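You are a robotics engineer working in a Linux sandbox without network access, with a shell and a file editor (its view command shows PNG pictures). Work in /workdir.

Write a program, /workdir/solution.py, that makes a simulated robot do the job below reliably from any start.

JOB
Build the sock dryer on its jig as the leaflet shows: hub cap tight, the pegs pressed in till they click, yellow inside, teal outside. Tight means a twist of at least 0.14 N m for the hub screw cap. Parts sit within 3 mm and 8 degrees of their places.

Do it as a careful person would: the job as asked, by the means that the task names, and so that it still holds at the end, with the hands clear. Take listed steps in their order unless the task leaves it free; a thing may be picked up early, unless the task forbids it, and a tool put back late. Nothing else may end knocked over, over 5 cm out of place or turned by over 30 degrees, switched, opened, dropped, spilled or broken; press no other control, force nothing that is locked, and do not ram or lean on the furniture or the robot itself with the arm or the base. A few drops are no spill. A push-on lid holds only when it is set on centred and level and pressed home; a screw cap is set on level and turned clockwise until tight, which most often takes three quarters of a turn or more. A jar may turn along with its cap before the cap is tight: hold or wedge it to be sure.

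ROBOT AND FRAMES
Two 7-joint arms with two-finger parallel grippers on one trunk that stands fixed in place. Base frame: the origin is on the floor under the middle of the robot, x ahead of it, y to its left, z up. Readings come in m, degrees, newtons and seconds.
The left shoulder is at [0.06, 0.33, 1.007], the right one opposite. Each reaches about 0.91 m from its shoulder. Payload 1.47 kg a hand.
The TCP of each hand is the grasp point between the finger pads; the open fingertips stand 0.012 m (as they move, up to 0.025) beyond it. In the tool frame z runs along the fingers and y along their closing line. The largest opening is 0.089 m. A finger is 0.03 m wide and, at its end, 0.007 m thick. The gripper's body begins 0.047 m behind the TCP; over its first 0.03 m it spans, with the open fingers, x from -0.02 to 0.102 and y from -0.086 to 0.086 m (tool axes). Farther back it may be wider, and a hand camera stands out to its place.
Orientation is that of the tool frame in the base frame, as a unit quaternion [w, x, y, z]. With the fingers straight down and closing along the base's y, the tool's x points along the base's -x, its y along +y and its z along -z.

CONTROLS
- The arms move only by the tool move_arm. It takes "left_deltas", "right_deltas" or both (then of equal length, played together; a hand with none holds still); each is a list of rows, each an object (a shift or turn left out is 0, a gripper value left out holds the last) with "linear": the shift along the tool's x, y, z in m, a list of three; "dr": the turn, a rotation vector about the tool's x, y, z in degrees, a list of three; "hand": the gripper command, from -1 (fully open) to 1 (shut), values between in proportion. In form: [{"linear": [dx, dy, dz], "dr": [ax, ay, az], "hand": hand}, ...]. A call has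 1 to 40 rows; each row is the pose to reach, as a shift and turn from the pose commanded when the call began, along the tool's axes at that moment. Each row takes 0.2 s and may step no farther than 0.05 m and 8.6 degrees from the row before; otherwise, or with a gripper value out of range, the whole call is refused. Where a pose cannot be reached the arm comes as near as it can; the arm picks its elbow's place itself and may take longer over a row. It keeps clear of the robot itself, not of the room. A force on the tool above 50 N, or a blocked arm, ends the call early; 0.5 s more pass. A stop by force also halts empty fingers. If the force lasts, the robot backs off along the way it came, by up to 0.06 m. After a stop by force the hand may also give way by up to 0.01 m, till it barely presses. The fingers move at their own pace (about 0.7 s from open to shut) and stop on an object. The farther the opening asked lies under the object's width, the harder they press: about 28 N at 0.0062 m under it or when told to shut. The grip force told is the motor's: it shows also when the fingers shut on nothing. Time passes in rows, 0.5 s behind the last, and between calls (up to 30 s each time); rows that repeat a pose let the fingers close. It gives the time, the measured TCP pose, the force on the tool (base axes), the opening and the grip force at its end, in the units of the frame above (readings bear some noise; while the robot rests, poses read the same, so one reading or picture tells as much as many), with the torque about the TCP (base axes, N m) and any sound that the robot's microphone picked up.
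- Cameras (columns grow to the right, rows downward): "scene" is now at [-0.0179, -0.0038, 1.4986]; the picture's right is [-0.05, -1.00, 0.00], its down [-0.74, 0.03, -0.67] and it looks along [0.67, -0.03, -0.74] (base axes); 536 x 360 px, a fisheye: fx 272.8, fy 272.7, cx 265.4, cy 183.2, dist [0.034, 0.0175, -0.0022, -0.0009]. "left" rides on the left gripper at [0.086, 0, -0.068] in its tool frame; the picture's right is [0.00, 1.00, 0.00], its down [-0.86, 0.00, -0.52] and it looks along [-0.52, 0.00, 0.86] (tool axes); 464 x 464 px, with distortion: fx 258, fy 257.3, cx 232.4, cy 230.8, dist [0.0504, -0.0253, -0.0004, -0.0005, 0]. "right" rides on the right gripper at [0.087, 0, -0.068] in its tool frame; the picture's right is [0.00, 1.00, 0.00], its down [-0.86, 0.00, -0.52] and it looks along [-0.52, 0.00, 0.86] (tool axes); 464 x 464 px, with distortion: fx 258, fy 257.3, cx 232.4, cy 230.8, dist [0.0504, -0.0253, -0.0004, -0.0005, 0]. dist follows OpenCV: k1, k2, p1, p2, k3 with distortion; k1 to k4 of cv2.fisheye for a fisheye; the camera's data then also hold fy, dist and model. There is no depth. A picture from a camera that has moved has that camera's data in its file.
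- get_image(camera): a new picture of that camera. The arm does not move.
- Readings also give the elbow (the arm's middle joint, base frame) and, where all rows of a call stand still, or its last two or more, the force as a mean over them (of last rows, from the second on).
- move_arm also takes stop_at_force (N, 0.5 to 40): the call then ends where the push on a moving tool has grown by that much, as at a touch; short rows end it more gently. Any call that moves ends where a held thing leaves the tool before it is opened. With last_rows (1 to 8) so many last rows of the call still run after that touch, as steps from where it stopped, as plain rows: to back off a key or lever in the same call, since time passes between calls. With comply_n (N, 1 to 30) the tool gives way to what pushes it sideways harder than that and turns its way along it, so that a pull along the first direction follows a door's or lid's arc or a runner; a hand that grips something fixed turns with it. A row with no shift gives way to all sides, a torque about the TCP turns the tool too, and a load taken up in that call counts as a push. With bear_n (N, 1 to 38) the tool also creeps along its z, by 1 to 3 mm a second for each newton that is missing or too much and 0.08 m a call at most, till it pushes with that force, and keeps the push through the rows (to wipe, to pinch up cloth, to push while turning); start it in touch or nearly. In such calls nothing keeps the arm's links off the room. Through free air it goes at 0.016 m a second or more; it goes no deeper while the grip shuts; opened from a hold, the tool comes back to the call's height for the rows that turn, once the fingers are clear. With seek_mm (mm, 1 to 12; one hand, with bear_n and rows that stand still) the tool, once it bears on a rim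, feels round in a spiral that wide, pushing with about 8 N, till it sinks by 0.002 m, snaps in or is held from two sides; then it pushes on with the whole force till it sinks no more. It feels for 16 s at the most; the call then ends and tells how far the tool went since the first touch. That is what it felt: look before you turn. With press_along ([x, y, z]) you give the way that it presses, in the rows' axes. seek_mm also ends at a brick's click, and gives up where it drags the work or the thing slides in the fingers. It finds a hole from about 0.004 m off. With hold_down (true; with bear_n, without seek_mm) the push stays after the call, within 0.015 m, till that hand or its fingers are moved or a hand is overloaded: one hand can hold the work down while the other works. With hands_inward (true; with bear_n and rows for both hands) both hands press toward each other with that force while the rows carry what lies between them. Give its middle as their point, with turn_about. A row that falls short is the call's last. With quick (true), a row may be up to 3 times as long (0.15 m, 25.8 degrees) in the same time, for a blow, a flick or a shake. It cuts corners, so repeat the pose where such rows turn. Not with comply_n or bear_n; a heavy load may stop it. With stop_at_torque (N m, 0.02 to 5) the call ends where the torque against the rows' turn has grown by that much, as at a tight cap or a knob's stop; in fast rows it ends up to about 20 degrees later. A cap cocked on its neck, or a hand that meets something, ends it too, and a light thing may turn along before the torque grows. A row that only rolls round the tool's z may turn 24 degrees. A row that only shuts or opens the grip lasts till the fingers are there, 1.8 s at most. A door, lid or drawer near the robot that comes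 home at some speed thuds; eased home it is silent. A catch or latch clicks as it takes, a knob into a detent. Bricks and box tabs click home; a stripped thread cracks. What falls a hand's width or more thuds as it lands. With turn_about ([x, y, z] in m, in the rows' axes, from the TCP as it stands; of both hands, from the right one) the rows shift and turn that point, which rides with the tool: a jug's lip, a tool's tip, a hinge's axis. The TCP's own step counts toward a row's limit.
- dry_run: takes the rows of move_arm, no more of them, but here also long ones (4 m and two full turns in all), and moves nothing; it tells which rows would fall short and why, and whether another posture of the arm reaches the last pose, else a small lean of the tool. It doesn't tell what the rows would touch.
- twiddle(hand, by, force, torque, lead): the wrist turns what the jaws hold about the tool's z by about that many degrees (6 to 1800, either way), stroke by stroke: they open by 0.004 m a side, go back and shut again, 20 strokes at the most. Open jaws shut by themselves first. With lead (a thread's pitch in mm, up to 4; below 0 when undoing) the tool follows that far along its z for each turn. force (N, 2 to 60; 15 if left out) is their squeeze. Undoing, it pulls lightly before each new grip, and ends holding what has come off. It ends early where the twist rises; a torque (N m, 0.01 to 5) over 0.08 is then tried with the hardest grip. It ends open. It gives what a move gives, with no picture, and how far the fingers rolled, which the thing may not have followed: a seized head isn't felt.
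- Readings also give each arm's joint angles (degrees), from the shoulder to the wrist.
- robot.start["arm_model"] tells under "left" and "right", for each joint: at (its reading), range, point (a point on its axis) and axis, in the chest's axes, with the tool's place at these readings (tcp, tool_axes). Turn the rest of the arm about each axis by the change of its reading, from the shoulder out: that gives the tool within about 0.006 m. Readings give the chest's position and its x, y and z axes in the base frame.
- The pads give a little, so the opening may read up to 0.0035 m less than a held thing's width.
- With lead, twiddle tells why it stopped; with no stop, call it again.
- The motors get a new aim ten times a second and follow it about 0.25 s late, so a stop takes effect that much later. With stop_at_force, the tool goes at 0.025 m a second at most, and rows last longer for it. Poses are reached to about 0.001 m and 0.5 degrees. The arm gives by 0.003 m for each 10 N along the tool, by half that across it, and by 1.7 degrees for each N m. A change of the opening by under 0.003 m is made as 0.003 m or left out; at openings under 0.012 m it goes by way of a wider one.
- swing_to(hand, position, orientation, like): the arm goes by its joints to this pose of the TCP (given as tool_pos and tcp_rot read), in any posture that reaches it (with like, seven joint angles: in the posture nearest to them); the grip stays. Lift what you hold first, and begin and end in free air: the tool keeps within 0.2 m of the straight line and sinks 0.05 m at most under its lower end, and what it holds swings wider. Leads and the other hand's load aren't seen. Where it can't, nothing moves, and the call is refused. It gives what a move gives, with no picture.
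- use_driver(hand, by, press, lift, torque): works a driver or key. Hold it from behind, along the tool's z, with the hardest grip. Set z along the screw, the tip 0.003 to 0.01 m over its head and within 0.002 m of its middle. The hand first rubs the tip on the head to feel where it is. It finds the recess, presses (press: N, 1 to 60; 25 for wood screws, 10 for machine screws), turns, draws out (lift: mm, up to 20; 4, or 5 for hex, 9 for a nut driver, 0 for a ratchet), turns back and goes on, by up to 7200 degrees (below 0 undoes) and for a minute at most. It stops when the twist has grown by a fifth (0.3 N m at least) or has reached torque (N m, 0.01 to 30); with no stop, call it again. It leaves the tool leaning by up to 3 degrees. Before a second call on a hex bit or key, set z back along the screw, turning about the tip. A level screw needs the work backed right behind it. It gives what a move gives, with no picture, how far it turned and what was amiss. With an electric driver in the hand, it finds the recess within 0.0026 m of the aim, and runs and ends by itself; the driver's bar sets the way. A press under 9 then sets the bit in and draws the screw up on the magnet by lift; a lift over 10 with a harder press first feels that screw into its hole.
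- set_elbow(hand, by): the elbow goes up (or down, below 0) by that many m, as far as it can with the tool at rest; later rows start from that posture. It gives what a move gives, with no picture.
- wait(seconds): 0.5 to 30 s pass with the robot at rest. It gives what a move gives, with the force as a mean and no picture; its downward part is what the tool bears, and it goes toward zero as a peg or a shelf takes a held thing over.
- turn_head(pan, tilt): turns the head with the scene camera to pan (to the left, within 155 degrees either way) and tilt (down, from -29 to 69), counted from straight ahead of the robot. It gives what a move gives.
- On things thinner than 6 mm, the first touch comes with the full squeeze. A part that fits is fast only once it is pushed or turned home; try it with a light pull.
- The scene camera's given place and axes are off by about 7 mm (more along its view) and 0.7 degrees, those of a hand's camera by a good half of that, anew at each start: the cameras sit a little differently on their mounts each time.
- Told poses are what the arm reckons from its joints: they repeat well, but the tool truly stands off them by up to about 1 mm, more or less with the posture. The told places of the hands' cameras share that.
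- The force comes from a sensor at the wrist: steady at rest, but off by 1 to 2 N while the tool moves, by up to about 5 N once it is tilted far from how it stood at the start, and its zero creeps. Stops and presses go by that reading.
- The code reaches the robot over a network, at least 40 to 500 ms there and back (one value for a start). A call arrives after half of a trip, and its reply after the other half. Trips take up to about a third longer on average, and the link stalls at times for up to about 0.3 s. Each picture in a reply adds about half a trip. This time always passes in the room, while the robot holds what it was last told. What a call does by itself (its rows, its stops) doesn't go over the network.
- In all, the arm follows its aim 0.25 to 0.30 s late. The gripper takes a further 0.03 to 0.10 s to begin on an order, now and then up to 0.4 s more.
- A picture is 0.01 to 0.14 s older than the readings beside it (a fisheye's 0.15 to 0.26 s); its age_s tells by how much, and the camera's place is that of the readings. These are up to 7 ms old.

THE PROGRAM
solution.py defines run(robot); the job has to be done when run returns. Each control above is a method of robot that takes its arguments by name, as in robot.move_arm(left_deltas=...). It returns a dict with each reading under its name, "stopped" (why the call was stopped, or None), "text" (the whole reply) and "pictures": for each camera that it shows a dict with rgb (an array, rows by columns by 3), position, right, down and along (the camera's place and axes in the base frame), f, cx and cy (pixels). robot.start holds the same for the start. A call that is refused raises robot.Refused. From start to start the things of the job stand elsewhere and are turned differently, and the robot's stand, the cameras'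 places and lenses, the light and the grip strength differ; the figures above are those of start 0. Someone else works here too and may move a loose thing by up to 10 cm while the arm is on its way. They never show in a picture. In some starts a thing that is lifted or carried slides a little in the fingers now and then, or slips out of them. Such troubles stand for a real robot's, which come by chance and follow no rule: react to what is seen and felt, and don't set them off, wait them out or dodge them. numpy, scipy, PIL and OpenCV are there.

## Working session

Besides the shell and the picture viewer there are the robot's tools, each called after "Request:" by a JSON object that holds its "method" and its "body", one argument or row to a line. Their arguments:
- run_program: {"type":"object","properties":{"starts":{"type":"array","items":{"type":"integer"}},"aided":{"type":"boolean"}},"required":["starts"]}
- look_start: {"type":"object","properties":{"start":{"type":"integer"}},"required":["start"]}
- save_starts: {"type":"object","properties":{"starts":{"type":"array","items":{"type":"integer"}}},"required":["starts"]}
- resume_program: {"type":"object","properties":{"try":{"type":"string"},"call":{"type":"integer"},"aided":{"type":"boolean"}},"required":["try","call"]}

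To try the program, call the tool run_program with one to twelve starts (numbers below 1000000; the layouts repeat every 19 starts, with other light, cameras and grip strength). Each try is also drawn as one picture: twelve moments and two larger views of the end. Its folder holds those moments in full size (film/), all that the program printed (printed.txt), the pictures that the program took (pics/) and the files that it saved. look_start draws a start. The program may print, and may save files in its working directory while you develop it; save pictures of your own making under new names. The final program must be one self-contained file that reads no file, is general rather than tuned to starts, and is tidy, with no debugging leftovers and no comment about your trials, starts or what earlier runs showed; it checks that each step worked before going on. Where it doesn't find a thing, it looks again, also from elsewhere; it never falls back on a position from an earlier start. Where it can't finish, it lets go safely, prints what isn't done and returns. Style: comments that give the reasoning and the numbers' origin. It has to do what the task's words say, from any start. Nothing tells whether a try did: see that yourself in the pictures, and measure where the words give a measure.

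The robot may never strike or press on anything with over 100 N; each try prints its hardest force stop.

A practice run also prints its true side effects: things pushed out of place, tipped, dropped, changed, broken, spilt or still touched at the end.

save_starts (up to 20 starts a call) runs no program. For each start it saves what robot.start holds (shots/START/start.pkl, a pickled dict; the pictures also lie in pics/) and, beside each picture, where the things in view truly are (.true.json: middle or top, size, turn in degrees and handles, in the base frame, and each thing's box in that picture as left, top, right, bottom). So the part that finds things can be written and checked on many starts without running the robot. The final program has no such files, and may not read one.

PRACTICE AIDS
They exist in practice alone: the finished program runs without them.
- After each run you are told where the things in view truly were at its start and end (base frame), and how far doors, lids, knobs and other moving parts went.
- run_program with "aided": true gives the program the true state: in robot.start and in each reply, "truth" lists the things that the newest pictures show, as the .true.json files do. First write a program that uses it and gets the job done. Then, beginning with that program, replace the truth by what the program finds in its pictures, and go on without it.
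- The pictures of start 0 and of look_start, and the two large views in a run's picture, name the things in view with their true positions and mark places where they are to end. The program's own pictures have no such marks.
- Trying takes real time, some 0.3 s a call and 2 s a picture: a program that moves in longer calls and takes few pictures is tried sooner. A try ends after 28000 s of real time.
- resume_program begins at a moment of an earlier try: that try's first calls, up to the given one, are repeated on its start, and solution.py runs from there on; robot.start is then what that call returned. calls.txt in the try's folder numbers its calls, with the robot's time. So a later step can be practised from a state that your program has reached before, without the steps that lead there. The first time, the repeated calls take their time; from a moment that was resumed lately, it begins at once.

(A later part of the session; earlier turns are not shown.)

```bash
cd /workdir && ls -la . src dev | head -100 && wc -l src/*.py && cat dev/build.sh
```

```text
.:
total 160
drwxr-xr-x  8 agent agent   4096 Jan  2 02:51 .
drwxr-xr-x 22 root  root    4096 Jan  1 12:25 ..
drwxr-xr-x  3 agent agent   4096 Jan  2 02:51 dev
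drwxr-xr-x  2 agent agent   4096 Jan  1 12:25 pics
drwxr-xr-x 73 agent agent   4096 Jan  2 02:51 runs
drwxr-xr-x 21 agent agent   4096 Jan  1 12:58 shots
-rw-r--r--  1 agent agent 117790 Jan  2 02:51 solution.py
drwxr-xr-x  2 agent agent   4096 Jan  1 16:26 src
drwxr-xr-x  3 agent agent   4096 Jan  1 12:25 start0

dev:
total 436
drwxr-xr-x 3 agent agent  4096 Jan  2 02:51 .
drwxr-xr-x 8 agent agent  4096 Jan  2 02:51 ..
drwxr-xr-x 2 agent agent  4096 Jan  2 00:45 bak6
-rw-r--r-- 1 agent agent  6859 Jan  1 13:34 base.py
-rw-r--r-- 1 agent agent 85674 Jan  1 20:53 best_028.py
-rw-r--r-- 1 agent agent 86466 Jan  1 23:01 best_037.py
-rwxr-xr-x 1 agent agent   418 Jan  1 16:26 build.sh
-rw-r--r-- 1 agent agent   584 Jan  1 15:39 c1.py
-rw-r--r-- 1 agent agent  1500 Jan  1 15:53 c2.py
-rw-r--r-- 1 agent agent   645 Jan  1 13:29 crop.py
-rw-r--r-- 1 agent agent  1328 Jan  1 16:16 dbg.py
-rwxr-xr-x 1 agent agent   228 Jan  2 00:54 drop.sh
-rw-r--r-- 1 agent agent   757 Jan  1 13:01 e1.py
-rw-r--r-- 1 agent agent   786 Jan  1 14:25 e10.py
-rw-r--r-- 1 agent agent  2076 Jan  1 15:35 e11.py
-rw-r--r-- 1 agent agent  3142 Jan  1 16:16 e12.py
-rw-r--r-- 1 agent agent  1927 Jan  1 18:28 e13.py
-rw-r--r-- 1 agent agent   714 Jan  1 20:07 e14.py
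-rw-r--r-- 1 agent agent  1081 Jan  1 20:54 e15.py
-rw-r--r-- 1 agent agent   678 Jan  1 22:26 e16.py
-rw-r--r-- 1 agent agent   461 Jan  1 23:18 e17.py
-rw-r--r-- 1 agent agent   610 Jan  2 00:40 e18.py
-rw-r--r-- 1 agent agent  1482 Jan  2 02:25 e19.py
-rw-r--r-- 1 agent agent  1317 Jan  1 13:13 e2.py
-rw-r--r-- 1 agent agent  1872 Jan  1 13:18 e3.py
-rw-r--r-- 1 agent agent  2265 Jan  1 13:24 e4.py
-rw-r--r-- 1 agent agent  1382 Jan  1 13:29 e5.py
-rw-r--r-- 1 agent agent  2725 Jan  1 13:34 e6.py
-rw-r--r-- 1 agent agent   771 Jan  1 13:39 e7.py
-rw-r--r-- 1 agent agent  1074 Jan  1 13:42 e8.py
-rw-r--r-- 1 agent agent  2377 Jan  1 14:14 e9.py
-rwxr-xr-x 1 agent agent   312 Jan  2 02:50 ev.sh
-rw-r--r-- 1 agent agent  1633 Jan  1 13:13 geo.py
-rw-r--r-- 1 agent agent  1331 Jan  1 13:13 kin.py
-rw-r--r-- 1 agent agent  2453 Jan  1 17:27 lib.py
-rw-r--r-- 1 agent agent   981 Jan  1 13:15 m1.py
-rw-r--r-- 1 agent agent  1668 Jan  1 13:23 m2.py
-rw-r--r-- 1 agent agent   950 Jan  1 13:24 m3.py
-rw-r--r-- 1 agent agent  2891 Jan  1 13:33 m4.py
-rw-r--r-- 1 agent agent  1761 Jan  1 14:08 m5.py
-rw-r--r-- 1 agent agent  2555 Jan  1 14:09 m6.py
-rw-r--r-- 1 agent agent   912 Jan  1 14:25 m7.py
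-rw-r--r-- 1 agent agent  1061 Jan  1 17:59 off.py
-rw-r--r-- 1 agent agent   400 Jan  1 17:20 pics.py
-rw-r--r-- 1 agent agent  1015 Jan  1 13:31 reach.py
-rw-r--r-- 1 agent agent   709 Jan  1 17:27 resume.py
-rw-r--r-- 1 agent agent   536 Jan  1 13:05 show.py
-rw-r--r-- 1 agent agent   669 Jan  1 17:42 sub.py
-rw-r--r-- 1 agent agent  1023 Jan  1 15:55 t1.py
-rw-r--r-- 1 agent agent   961 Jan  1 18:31 t10.py
-rw-r--r-- 1 agent agent  1710 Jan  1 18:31 t11.py
-rw-r--r-- 1 agent agent  2104 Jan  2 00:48 t12.py
-rw-r--r-- 1 agent agent   998 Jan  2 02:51 t13.py
-rw-r--r-- 1 agent agent  1593 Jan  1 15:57 t2.py
-rw-r--r-- 1 agent agent   714 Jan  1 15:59 t3.py
-rw-r--r-- 1 agent agent  1725 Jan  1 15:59 t4.py
-rw-r--r-- 1 agent agent   910 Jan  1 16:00 t5.py
-rw-r--r-- 1 agent agent  1580 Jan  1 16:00 t6.py
-rw-r--r-- 1 agent agent  1027 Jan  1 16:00 t7.py
-rw-r--r-- 1 agent agent   688 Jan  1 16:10 t8.py
-rw-r--r-- 1 agent agent  1368 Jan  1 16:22 t9.py
-rwxr-xr-x 1 agent agent   201 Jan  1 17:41 tc.sh
-rwxr-xr-x 1 agent agent   241 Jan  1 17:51 tr.sh
-rw-r--r-- 1 agent agent  7000 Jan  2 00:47 trace.py
-rw-r--r-- 1 agent agent  4560 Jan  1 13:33 vis.py

src:
total 116
drwxr-xr-x 2 agent agent  4096 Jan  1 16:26 .
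drwxr-xr-x 8 agent agent  4096 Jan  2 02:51 ..
-rw-r--r-- 1 agent agent  8423 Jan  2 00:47 p1_geometry.py
-rw-r--r-- 1 agent agent 19448 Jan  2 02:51 p2_hand.py
-rw-r--r-- 1 agent agent 29050 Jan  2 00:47 p3_vision.py
-rw-r--r-- 1 agent agent 42512 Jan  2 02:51 p4_job.py
  202 src/p1_geometry.py
  370 src/p2_hand.py
  549 src/p3_vision.py
  816 src/p4_job.py
 1937 total
#!/bin/sh
# build.sh [dev files...] : concatenates the sources (and any development files) into solution.py
cd /workdir
python3 - "$@" <<'PY'
import sys
parts=[open('src/%s.py'%n).read().strip('\n') for n in ('p1_geometry','p3_vision','p2_hand','p4_job')]
open('solution.py','w').write('\n\n\n'.join(parts)+'\n'+''.join(open(f).read() for f in sys.argv[1:]))
PY
python3 -m py_compile solution.py && rm -rf __pycache__
```

```bash
cd /workdir && cat src/p1_geometry.py
```

```text
"""Builds the sock dryer on its jig in the leaflet's order: arms, cap, yellow pegs, teal pegs.

The head camera only finds the jig.  Both hand cameras are then calibrated on the hub, and every
part is measured by fitting its known edges to a close picture.  Every move is checked against a
hull of the gripper and a model of what stands on the table.  Lengths are in m, angles in degrees.
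"""
import collections
import copy
import functools
import itertools

import cv2
import numpy as np
from scipy.optimize import least_squares
from scipy.spatial.transform import Rotation

MM = 0.001
UP = np.array([0.0, 0.0, 1.0])

# The product and its jig, measured in close pictures of the hand cameras.
# Heights count from the top of the hub's wedges, which the cameras see best.
TABLE, BOARD = -95.6 * MM, -17.6 * MM
BOARD_RADIUS, HUB_RADIUS, PIN_RADIUS = 168 * MM, 35.5 * MM, 25 * MM
POST_HEIGHT, CAP_SET_ON = 10.5 * MM, 6.3 * MM
# An arm's frame: origin on its underside below the root hole, x towards the tip.
ARM_ROOT, ARM_MIDDLE, ARM_TIP, ARM_HEIGHT = -8.8 * MM, 64.7 * MM, 138.2 * MM, 17.6 * MM
SOCKETS, SOCKET_TOP, BAR_TOP = (67 * MM, 129.8 * MM), 15.05 * MM, 12.7 * MM
# The cap's frame: origin in the middle of its underside.
FLANGE_RADIUS, FLANGE_TOP, KNOB_RADIUS, CAP_HEIGHT = 29.3 * MM, 2 * MM, 16 * MM, 18 * MM
# A peg's frame: origin in the middle of its top, x along its 16 mm profile.
PEG_LENGTH, STUD_LENGTH, PEG_IN_RACK = 65 * MM, 10 * MM, 70 * MM
BAR_WIDTH = 12 * MM  # of arms and pegs alike


class Trouble(Exception):
    """A step went wrong; the caller may look again and retry it."""


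# ---------------------------------------------------------------------------------- geometry

def rot(vector):
    """Rotation matrix of a rotation vector in degrees."""
    return cv2.Rodrigues(np.radians(np.asarray(vector, float)))[0]


def rotvec(R):
    return Rotation.from_matrix(R).as_rotvec(degrees=True)


def wrap(angle, period=360):
    return (angle + period / 2) % period - period / 2


def heading(angle):
    return np.array([np.cos(np.radians(angle)), np.sin(np.radians(angle)), 0.0])


def bearing(vector):
    return float(np.degrees(np.arctan2(vector[1], vector[0])))


def length(vector):
    return float(np.linalg.norm(vector))


class Pose:
    """A frame: position p, and axes as the columns of R."""

    def __init__(self, p=(0, 0, 0), R=np.eye(3)):
        self.p, self.R = np.array(p, float), R

    def __mul__(self, other):
        return Pose(self.p + self.R @ other.p, self.R @ other.R)

    def __add__(self, shift):
        return Pose(self.p + shift, self.R)

    def __call__(self, points):
        return self.p + np.asarray(points, float) @ self.R.T

    @property
    def inverse(self):
        return Pose(-self.R.T @ self.p, self.R.T)

    @property
    def yaw(self):
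        return bearing(self.R[:, 0])

    def towards(self, other, share):
        return Pose(self.p + share * (other.p - self.p), self.R @ rot(share * rotvec(self.R.T @ other.R)))


def level(p, yaw=0.0):
    return Pose(p, rot(yaw * UP))


def tool(yaw, lean=0.0, roll=0.0):
    """Fingers down, the camera's side towards yaw; with lean the fingers point that way too."""
    return rot([0, 0, yaw]) @ rot([roll, 0, 0]) @ rot([0, -lean, 0]) @ np.diag([1.0, -1.0, -1.0])


def between(a, b, step, turn):
    """Evenly spaced poses after a up to b."""
    count = int(np.ceil(max(length(b.p - a.p) / step, length(rotvec(a.R.T @ b.R)) / turn, 1)))
    return [a.towards(b, (i + 1) / count) for i in range(count)]


# ---------------------------------------------------------------------------------- clearance

FULL_OPENING = 88.7 * MM


def fingertip(opening):
    """How far the tips stand beyond the TCP: 12 mm when open, more as their 54.7 mm links swing in."""
    return np.sqrt(54.7 ** 2 - (35 - (FULL_OPENING - opening) / MM / 2) ** 2) * MM - 30 * MM


def prism(front, back, slack):
    """Points (x, y, z, radius) on a solid between two rectangles (z, x0, x1, y0, y1), all in mm."""
    front, back = np.array(front, float), np.array(back, float)
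    points = []
    for share in np.linspace(0, 1, int(length(back - front) / 14) + 2):
        z, x0, x1, y0, y1 = front + share * (back - front)
        xs, ys = np.linspace(x0, x1, int((x1 - x0) / 8) + 2), np.linspace(y0, y1, int((y1 - y0) / 8) + 2)
        points += [(x, y, z, slack) for x in xs for y in ys if share == 0 or x in (x0, x1) or y in (y0, y1)]
    return np.array(points) * MM


def finger_parts(opening):
    """Both fingers in the tool frame as convex solids, from side pictures taken with the other hand.

    The pads are placed to a millimetre and get no slack."""
    tip, inner = fingertip(opening) / MM, opening / MM / 2
    knee_y, knee_z = (np.interp(opening / MM, (12, 30, 89), end) for end in ((57, 65, 86), (-45, -47, -62)))
    finger = [prism((tip, -15, 15, inner, inner + 7), (tip - 15, -15, 15, inner, inner + 7), 0),
              prism((tip - 16, -15, 15, inner, inner + 12), (tip - 42, -15, 15, inner, inner + 14), 1),
              prism((tip - 42, -13, 13, inner + 7, inner + 14), (knee_z, -10, 10, knee_y - 7, knee_y), 2)]
    return finger + [part * [1, -1, 1, 1] for part in finger]


@functools.cache
def gripper_hull(opening):
    """The whole gripper's skin in the tool frame, with 3 to 4 mm of slack behind the fingers."""
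    return np.vstack(finger_parts(opening) + [
        prism((-47, -25, 25, -52, 52), (-150, -38, 38, -47, 47), 3),    # body
        prism((-76, -62, -35, -18, 18), (-113, -62, -35, -18, 18), 3),  # box behind it
        prism((-60, 95, 102, -15, 15), (-76, 76, 112, -15, 15), 3),     # camera
        prism((-76, 76, 112, -15, 15), (-120, 38, 50, -15, 15), 3),     # its bracket
        prism((-150, -36, 36, -50, 50), (-190, -36, 36, -50, 50), 4),   # flange
        np.array([[0, 0, -215, 48], [0, 0, -255, 48]]) * MM])           # wrist


def pinch(point, yaw, lean, width):
    """The tool's pose that takes a thing of this width with the fingers' lowest corner level with point.

    The upright line through point passes the TCP, so that pushes along it twist nothing; at a strong
    lean it would miss the pads, and then passes just beside that corner instead."""
    angle = np.radians(abs(lean))
    depth = fingertip(width) * np.cos(angle) + 15 * MM * np.sin(angle)
    ahead = fingertip(width) * np.sin(angle) - 15 * MM * np.cos(angle)
    return Pose(point + depth * UP - np.sign(lean) * max(0, ahead) * heading(yaw), tool(yaw, lean))


def balls(pose, points):
    """Points (x, y, z, radius) of a frame, in the frame's parent."""
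    return np.c_[pose(points[:, :3]), points[:, 3]]


class Room:
    """What stands on the table: by name, upright solids (x0, y0, x1, y1, radius, top) round a line."""

    def __init__(self, table):
        self.table, self.solids = table, {}

    def put(self, name, *solids):
        self.solids[name] = np.array([[*a[:2], *b[:2], radius, top] for a, b, radius, top in solids]).reshape(-1, 6)

    def forget(self, name):
        self.solids.pop(name, None)

    def gap(self, points, skip=()):
        """Smallest distance of the points (x, y, z, radius) from anything, counted up to 40 mm."""
        far = 40 * MM
        gap = far if 'table' in skip else min(far, (points[:, 2] - points[:, 3]).min() - self.table)
        solids = np.vstack([np.zeros((0, 6))] + [s for name, s in self.solids.items() if name not in skip])
        low = (points[:, :3] - points[:, 3:]).min(0) - far
        high = (points[:, :2] + points[:, 3:]).max(0) + far
        solids = solids[(np.maximum(solids[:, :2], solids[:, 2:4]) + solids[:, 4:5] > low[:2]).all(1)
                        & (np.minimum(solids[:, :2], solids[:, 2:4]) - solids[:, 4:5] < high).all(1)
                        & (solids[:, 5] > low[2])]
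        if not len(solids):
            return gap
        points = points[points[:, 2] - points[:, 3] < solids[:, 5].max() + far]
        dx, dy = points[:, :1] - solids[:, 0], points[:, 1:2] - solids[:, 1]
        ux, uy = (solids[:, 2:4] - solids[:, :2]).T
        along = np.clip((dx * ux + dy * uy) / (ux * ux + uy * uy + 1e-12), 0, 1)
        beside = np.hypot(dx - along * ux, dy - along * uy) - solids[:, 4]
        above = points[:, 2:3] - solids[:, 5]
        distance = np.where((beside > 0) & (above > 0), np.hypot(beside, above), np.maximum(beside, above))
        return min(gap, (distance - points[:, 3:]).min())
```

```bash
cd /workdir && cat src/p4_job.py | head -420
```

```text
# ---------------------------------------------------------------------------------- the bench

CELL = 5 * MM  # of the map of the table


class Bench:
    """The jig, the table round it and the loose parts on it, as the hands' cameras have seen them."""

    def __init__(self, robot):
        self.link = Link(robot)
        self.room = Room(min(robot.start[side + '_tool_pos'][2] for side in ('left', 'right')) - 0.15)
        self.hands = [Hand(self.link, side, self.room) for side in ('left', 'right')]
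        self.workers = []  # the hands that reach the jig, once their cameras are calibrated
        self.hub, self.bare = None, None
        self.parts, self.holes = [], []  # the loose parts, and where pegs stand or stood in their rack
        self.open = {ARM: list(range(6)), CAP: [0], YELLOW: list(range(6)), TEAL: list(range(6))}  # slots to fill

    def seat(self, kind, slot):
        """Where a part belongs; the cap, where it rests before it is turned."""
        if kind is CAP:
            return self.hub + CAP_SET_ON * UP
        arm = self.hub * level(BOARD * UP + PIN_RADIUS * heading(60 * slot), 60 * slot)
        return arm if kind is ARM else on_socket(arm, kind)

    def park(self, hand, angle=60):
        """Puts a hand out to its side, high above the table and out of the other's way."""
        angle = angle if hand.side == 'left' else -angle
        pose = Pose(hand.shoulder + 0.33 * heading(angle) + 0.05 * UP, tool(angle))
        if length(hand.pose.p - pose.p) > 20 * MM:
            hand.travel(pose)

    def use(self, hand):
        for other in self.hands:
            if other is not hand:
                self.park(other)
        return hand

    def find_jig(self):
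        """The hub's place to about 40 mm, by the head camera."""
        for angle in (60, 90):
            for hand in self.hands:
                self.park(hand, angle)
            for pan in (self.link.readings['head pan, tilt'][0], 0, 45, -45, 90, -90):
                self.link.call('turn_head', pan=pan, tilt=45)
                self.link.call('wait', seconds=0.5)  # the head's pictures lag
                middle = spot_jig(View(self.link.picture('scene')), 0.5 * heading(pan), 0.6,
                                  np.arange(0.6, 0.96, 0.015))
                if middle is not None:
                    return middle
        raise Trouble('the jig is not to be seen')

    def set_up(self):
        middle = self.find_jig()
        self.place_hub(level(middle))
        self.bare = np.zeros(self.cells(0).shape[:2], bool)
        self.bare[:, :len(self.bare) // 2 + round(0.19 / CELL)] = True  # nothing tall stands before the jig's far rim
        self.map_walls()
        self.bare[:] = False
        views = []
        for hand in sorted(self.hands, key=lambda hand: length(hand.shoulder - middle)):
            view = self.calibrate(hand)
            if view is not None:
                self.workers.append(hand)
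                views.append(view)
        if not self.workers:
            raise Trouble('no hand gets a clear look at the hub')
        for view in views:
            self.map_table(view)

    def place_hub(self, hub):
        self.hub = hub
        self.room.table = hub.p[2] + TABLE
        self.room.put('jig', (hub.p, hub.p, BOARD_RADIUS + 1 * MM, hub.p[2] + BOARD))
        self.room.put('hub', (hub.p, hub.p, HUB_RADIUS, hub.p[2]), (hub.p, hub.p, 7 * MM, hub.p[2] + POST_HEIGHT))
        self.room.put('unseen', (hub.p, hub.p, 0.5, hub.p[2]))

    def calibrate(self, hand):
        """Calibrates a hand's camera on the hub; gives its widest view, or None if the hand is no use."""
        azimuth = hand.azimuth(self.hub.p)
        middle, pictures, hubs = self.hub.p, [], []
        for distance, turn, lean in ((0.3, 0, 45), (0.17, 0, 30), (0.17, -60, 30), (0.17, 60, 30), (0.17, 0, 15)):
            pose = hand.viewpoint(middle, distance, azimuth + turn, lean)
            if pose is None:
                continue
            self.use(hand).grip(FULL_OPENING)
            hand.travel(pose)
            picture = hand.picture()
            if not pictures:
                middle = spot_jig(View(picture), middle, 0.08, middle[2] + BOARD + np.arange(-70, 71, 5) * MM)
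                if middle is None:
                    return None
            match = fit_hub(View(picture), middle)
            if match.score > 0.8:
                pictures.append(picture)
                hubs.append(match.value)
                if len(pictures) == 1:
                    middle = match.value.p
                    self.place_hub(self.hub if self.workers else match.value)
        if len(pictures) < 3:
            return None
        match = calibrate([View(picture) for picture in pictures], hubs, hand.camera)
        if match.score < 0.8:
            return None
        hand.mount, hub = match.value
        self.place_hub(self.hub.towards(level(hub.p, self.hub.yaw + wrap(hub.yaw - self.hub.yaw, 60)),
                                        1 / (len(self.workers) + 1)))
        rgb, seen = hand.past_gripper(View(pictures[0], hand.mount)).colours(rim(hub.p + BOARD * UP, 0.1)[None])
        hand.white = 255 * np.median(rgb[seen], 0) / BOARD_COLOUR
        return hand.past_gripper(View(pictures[0], hand.mount, hand.white))

    # ------------------------------------------------------------------------------ the table

    @property
    def frame(self):
        """On the table under the hub, with x away from the robot."""
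        return level(self.hub.p + TABLE * UP, bearing(self.hub.p))

    def cells(self, height):
        return self.frame(grid(height * UP, 0.5, CELL))

    def within(self, radius):
        return np.linalg.norm(self.cells(0) - self.frame.p, axis=-1) < radius

    def past_board(self, view):
        return view.hiding([rim(self.hub.p + BOARD * UP, BOARD_RADIUS)])

    def map_table(self, view):
        """Notes where the table is seen with nothing on it but parts."""
        rgb, seen = self.past_board(view).colours(self.cells(0))
        self.bare |= seen & (shows(rgb, 'wood') | shows(rgb, 'teal') | shows(rgb, 'yellow'))
        self.map_walls()

    def table_top(self):
        """The cells of bare table, with gaps as narrow as an arm closed, and those under the board."""
        top = self.bare | self.within(BOARD_RADIUS + 25 * MM)
        return cv2.morphologyEx(np.uint8(top), cv2.MORPH_CLOSE, np.ones((5, 5))) > 0

    def map_walls(self):
        """Beyond the jig, whatever is not bare table may be the leaflet, which stands 0.3 m high."""
        top, cells = self.table_top(), self.cells(0)
        near = len(top) // 2 + round(0.1 / CELL)
        firsts = [cells[row, near + np.argmin(np.r_[top[row:row + 3, near:-1].all(0), False])]
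                  for row in range(0, len(top) - 2, 3)]
        ahead, left = self.frame.R.T[:2]
        self.room.put('leaflet', *[(first + CELL * (ahead + left), first + 0.3 * ahead, 2 * CELL, self.room.table + 0.3)
                                   for first in firsts])

    def on_table(self, points):
        """Whether the points all lie over the table, 20 mm from its edges."""
        top = cv2.erode(np.uint8(self.table_top()), np.ones((9, 9)))
        places = self.frame.inverse(points)[None, :, :2] / CELL + len(top) // 2
        return sample(top, places, cv2.INTER_NEAREST).all()

    # ------------------------------------------------------------------------------ loose parts

    def loose(self, kind):
        return [part for part in self.parts if part.kind is kind]

    def on_board(self, point):
        return point[2] > self.hub.p[2] + BOARD - 10 * MM

    def under(self, part):
        return ('table', 'jig') if self.on_board(part.middle) else ('table',)

    def move_part(self, part, pose):
        part.pose = pose
        if part not in self.parts:
            self.parts.append(part)
        self.room.put(part, *part.kind.solids(pose))

    def remove_part(self, part):
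        self.parts.remove(part)
        self.room.forget(part)

    def showing(self, view, place):
        """A view without the board, if that may hide a place."""
        return view if self.on_board(place) else self.past_board(view)

    def clues(self, views, kind, place):
        """What views tell of a missing part at the level of a place; known things of its colour do not count."""
        known = self.parts + [Part(other, self.seat(other, slot)) for other, slots in self.open.items()
                              for slot in range(1 if other is CAP else 6) if slot not in slots]
        alike = [part.skin[:, :3] for part in known if part.kind.colour == kind.colour]
        if kind is ARM:
            alike.append(self.hub(drum(0, HUB_RADIUS / MM, BOARD / MM, POST_HEIGHT / MM)))
        return [clue(self.showing(view, place).hiding(alike), kind.colour) for view in views]

    def spot_parts(self, view):
        """All the loose parts in a view, each with how well it is seen."""
        table, low = self.frame.p, self.past_board(view)
        matches = [(ARM, match) for match in spot_arms(low, table, 0.48)]
        matches += [(CAP, match) for match in spot_caps(low, table, 0.48)]
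        matches += [(kind, match) for kind in PEGS
                    for match in spot_pegs(view, table + PEG_IN_RACK * UP, 0.45, kind.colour)
                    if length((match.value.p - table)[:2]) > BOARD_RADIUS]
        return [(match.score * match.seen / length(match.value.p - view.pose.p), Part(kind, match.value))
                for kind, match in matches]

    def look_at(self, target, distance, turn=0, lean=30):
        """The nearest hand's view of a target, or None.  At a lean of 30 its camera looks straight down."""
        hand = min(self.workers, key=lambda hand: length(hand.shoulder - target))
        pose = hand.viewpoint(target, distance, hand.azimuth(target) + turn, lean)
        if pose is not None:
            self.use(hand).grip(FULL_OPENING)
            hand.travel(pose)
            return hand.look()

    def survey(self):
        """Looks at the table all round the jig, and notes the loose parts afresh; gives the views."""
        self.room.put('unseen', (self.hub.p, self.hub.p, 0.5, self.hub.p[2]))
        views = []
        for angle in (-135, -90, -50, 135, 90, 50):
            if view := self.look_at(self.frame(0.28 * heading(angle)), 0.32):
                self.map_table(view)
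                views.append(view)
        for part in list(self.parts):
            self.remove_part(part)
        for _, part in sorted((pair for view in views for pair in self.spot_parts(view)), key=lambda pair: -pair[0]):
            # Seen along its length, a peg that lies looks like one that stands elsewhere.
            ghost = (part.stands and len(self.holes) >= 12
                     and min(length(hole - part.pose.p) for hole in self.holes) > 6 * MM)
            others = set(self.room.solids) - set(self.parts) | {'table'}
            if not ghost and self.room.gap(np.r_[part.middle, 0][None], others) > 0:
                self.move_part(part, part.pose)
                if part.stands:
                    self.note_hole(part)
        self.room.forget('unseen')
        return views

    def note_hole(self, peg):
        self.holes = [hole for hole in self.holes if length(hole - peg.pose.p) > 20 * MM] + [peg.pose.p]
        # The rack is a plate 16 mm high that reaches 25 mm beyond the pegs; its corners a little farther.
        self.room.put('rack', *[(hole, hole, 35 * MM, self.room.table + 17 * MM) for hole in self.holes])

    def traces(self, views, kind, floor):
        """Strengths and places of what the views show of a missing part on the table or the board."""
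        # Cells at the very edge are left out: behind them stands the white leaflet.
        top = self.table_top() if floor == TABLE else self.within(BOARD_RADIUS)
        cells = self.cells(floor - TABLE)
        return blobs(self.clues(views, kind, cells[0, 0]), cells, cv2.erode(np.uint8(top), np.ones((3, 3))))

    def seek(self, kind, views):
        """Searches the views for a missing part, in any attitude, and looks closer at the likeliest places."""
        found = sorted(self.traces(views, kind, TABLE) + self.traces(views, kind, BOARD), key=lambda blob: -blob[0])
        return any(self.examine(kind, place) for _, place in found[:3])

    def examine(self, kind, place):
        """Looks from several sides at a place on the table or the board; tells whether such a part lies there."""
        self.room.put('unseen', (place, place, 90 * MM, place[2] + 35 * MM))
        views = [self.look_at(place, 0.22, turn, lean) or self.look_at(place, 0.3, turn, lean)
                 for turn, lean in ((0, 30), (0, 0), (-75, 55), (0, 55), (75, 55))]
        self.room.forget('unseen')
        views, floor = list(filter(None, views)), BOARD if self.on_board(place) else TABLE
        near = [at for _, at in self.traces(views, kind, floor) if length(at - place) < 0.1] if len(views) > 1 else []
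        if not near:
            return False
        match = spot_fallen(self.clues(views, kind, place), kind, near[0])
        if match.score < 0.6 or match.seen < 0.3 or match.value(kind.middle)[2] > near[0][2] + 45 * MM:
            return False
        self.move_part(Part(kind, match.value), match.value)
        return True


# ---------------------------------------------------------------------------------- the job

Plan = collections.namedtuple('Plan', 'hand part held slot turn')


class Job(Bench):
    """The building of the dryer."""

    def __init__(self, robot):
        super().__init__(robot)
        self.tight = False
        self.flaws = []
        self.troubles = 0  # since the last part was fitted
        self.dice = np.random.default_rng(0)

    # ------------------------------------------------------------------------------ planning

    def lifts_clear(self, part):
        return self.room.gap(part.skin, (part, 'rack', *self.under(part))) > 3 * MM

    def plan(self, kind):
        """The easiest way to bring a part of this kind to an open place, or None.

        Near parts go first, which clears the way to the others; and each part goes to the hardest place
        that it can be brought to.  After troubles, chance varies the choice."""
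        pairs = itertools.product(self.loose(kind), self.workers)
        for part, hand in sorted(pairs, key=lambda pair: length(pair[0].middle - pair[1].shoulder)):
            if part.fallen or not self.lifts_clear(part):
                continue
            options = collections.defaultdict(list)
            for grip in part.grips():
                taking = hand.effort(grip, kind.opening, [part])
                if taking < np.inf:
                    held = grip.inverse * part.pose
                    for slot, turn in itertools.product(self.open[kind], kind.turns):
                        pose = self.seat(kind, slot) * level([0, 0, 0], turn) * held.inverse
                        effort = (taking + hand.effort(pose, kind.opening, rise=28 * MM + part.slack / 2)
                                  + self.troubles * self.dice.random())
                        options[slot].append((effort, grip, pose, Plan(hand, part, held, slot, turn)))
            best = [next((option for option in sorted(ways, key=lambda option: option[0])[:30] if option[0] < np.inf
                          and all(hand.posture(pose) is not None for pose in option[1:3])), None)
                    for ways in options.values()]
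            if any(best):
                return max(filter(None, best), key=lambda option: option[0])[3]

    # ------------------------------------------------------------------------------ taking

    def measure(self, hand, part, pose):
        """Looks at a part from above a pose of the tool; tells whether it lies where it was thought to."""
        kind = part.kind
        hand.travel(hand.vantage(pose, part.pose(kind.corners if part.fallen else kind.edges[:, :3])))
        view = hand.look()
        self.remove_part(part)
        if part.fallen:
            clues = self.clues([view], kind, part.middle)
            match = shape_match(clues, kind, fit_shape(clues, kind, part.pose, STEPS[:3])[1])
        else:
            match = part.refit(self.showing(view, part.middle))
        change, there = part.pose.inverse * match.value, match.score > 0.5 and match.seen > 0.3
        self.move_part(part, match.value if there else part.pose)
        if not there:
            raise Trouble(f'the {kind.name} is not where it was')
        if part.stands and not part.fallen:
            self.note_hole(part)
        return length(change.p) < 5 * MM and length(rotvec(change.R)) < 4

    def take(self, hand, part, held):
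        """Grips a part so that it has this pose in the tool frame; tells whether it did."""
        kind = part.kind
        self.use(hand).grip(kind.opening)
        if not self.measure(hand, part, part.pose * held.inverse):
            return False
        grip = part.pose * held.inverse
        top = max(solid[3] for solid in kind.solids(part.pose))
        above = top + 6 * MM - grip(gripper_hull(kind.opening)[:, :3])[:, 2].min()
        hand.travel(hand.raised(grip, above + 4 * MM))
        hand.move(grip, careful=True)
        hand.grip(0)
        if not part.fills(hand.opening):
            hand.grip(kind.opening)
            raise Trouble(f'the fingers missed the {kind.name}')
        self.remove_part(part)
        hand.part, hand.held = part, hand.pose.inverse * part.pose
        hand.held.p[1] -= hand.held(kind.handles[0])[1]  # the fingers centre it
        return True

    def lift(self, hand):
        """Lifts the part a little, too little to catch under the board, and puts it back if it is held amiss."""
        grip = hand.aim
        hand.move(grip + 28 * MM * UP, careful=True)
        try:
            self.check_hold(hand, hand.look())
        except Trouble:
            hand.touch(grip, 0)
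            self.let_go(hand)
            raise

    def let_go(self, hand):
        """Opens the fingers and draws them up, clear of the part; if one is under it, back first."""
        kind, hand.part = hand.part.kind, None
        hand.grip(kind.opening)
        if abs(hand.pose.R[2, 1]) > 0.7:
            hand.move(hand.pose * Pose(-35 * MM * UP), careful=True)
        hand.move(hand.raised(hand.pose, 14 * MM), careful=True)
        hand.move(hand.raised(hand.pose, 26 * MM))

    def check_hold(self, hand, view):
        """Makes sure that the part is still in the fingers, and notes how it lies there."""
        kind = hand.part.kind
        if not hand.part.fills(hand.opening):
            raise Trouble(f'the {kind.name} has slipped out of the fingers')
        pose = view.told * hand.camera.inverse
        if kind is ARM:  # when it slides, it tilts about the middle of the pads
            pads = Pose([0, 0, 20 * MM])
            guesses = [pads * Pose(R=rot([0, tilt, 0])) * pads.inverse * hand.held for tilt in (0, -3, 3, -6, 6, -9, 9)]
            match = max((fit_pose([view], 'white', ARM_EDGES, pose * guess, (3, 0.5, 2, 0, 3, 0.5), (5, 3, 2, 1.5))
                         for guess in guesses), key=lambda match: match.score)
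            # Shifted by one socket, most of an arm's edges fit as well as before; its ends do not.
            if min(match.score, fit_pose([view], 'white', ARM_ENDS, match.value, np.zeros(6), [1.5]).score) < 0.6:
                raise Trouble('the arm does not lie in the fingers as it should')
        elif kind is CAP:
            match = fit_pose([view], 'teal', CAP_EDGES, pose * hand.held, (2, 2, 1, 0, 0, 0))
        else:
            return
        if match.score > 0.6:
            hand.held = pose.inverse * match.value

    # ------------------------------------------------------------------------------ fallen parts

    def ways(self, part, grips, goals):
        """Hands, holds and goals by which a part can be carried to one of the goals; easy ones first."""
        opening = part.kind.opening
        takings = [(hand.effort(grip, opening, [part]) + self.troubles * self.dice.random(), hand, grip)
                   for hand in self.workers for grip in grips]
        for taking, hand, grip in sorted(takings, key=lambda option: option[0]):
            if taking < np.inf and hand.posture(grip) is not None:
                held = grip.inverse * part.pose
                efforts = [hand.effort(goal * held.inverse, opening, [part]) for goal in goals]
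                for index in np.argsort(efforts)[:8]:
                    if efforts[index] < np.inf and hand.posture(goals[index] * held.inverse) is not None:
                        yield hand, held, goals[index]

    def roomy(self, part, poses, skip=()):
        """Those of the poses at which a part would have room for the fingers all round it."""
        return [pose for pose in poses
                if self.room.gap(balls(pose, part.kind.skin), (part, 'table', *skip)) > 20 * MM]

    def in_rack(self, peg):
        return self.roomy(peg, [level(hole, yaw) for hole in self.holes for yaw in range(0, 360, 20)], ['rack'])

    def rightings(self, part):
        """Poses that are a quarter turn nearer to upright than that of a part on its side or its back.

        A peg is stood in the rack.  An arm is rolled, which brings one finger under it; so it is laid on
        the board with its tip end, from 78 mm on, out over the rim."""
        if part.askew or not part.fallen:
            return []
```

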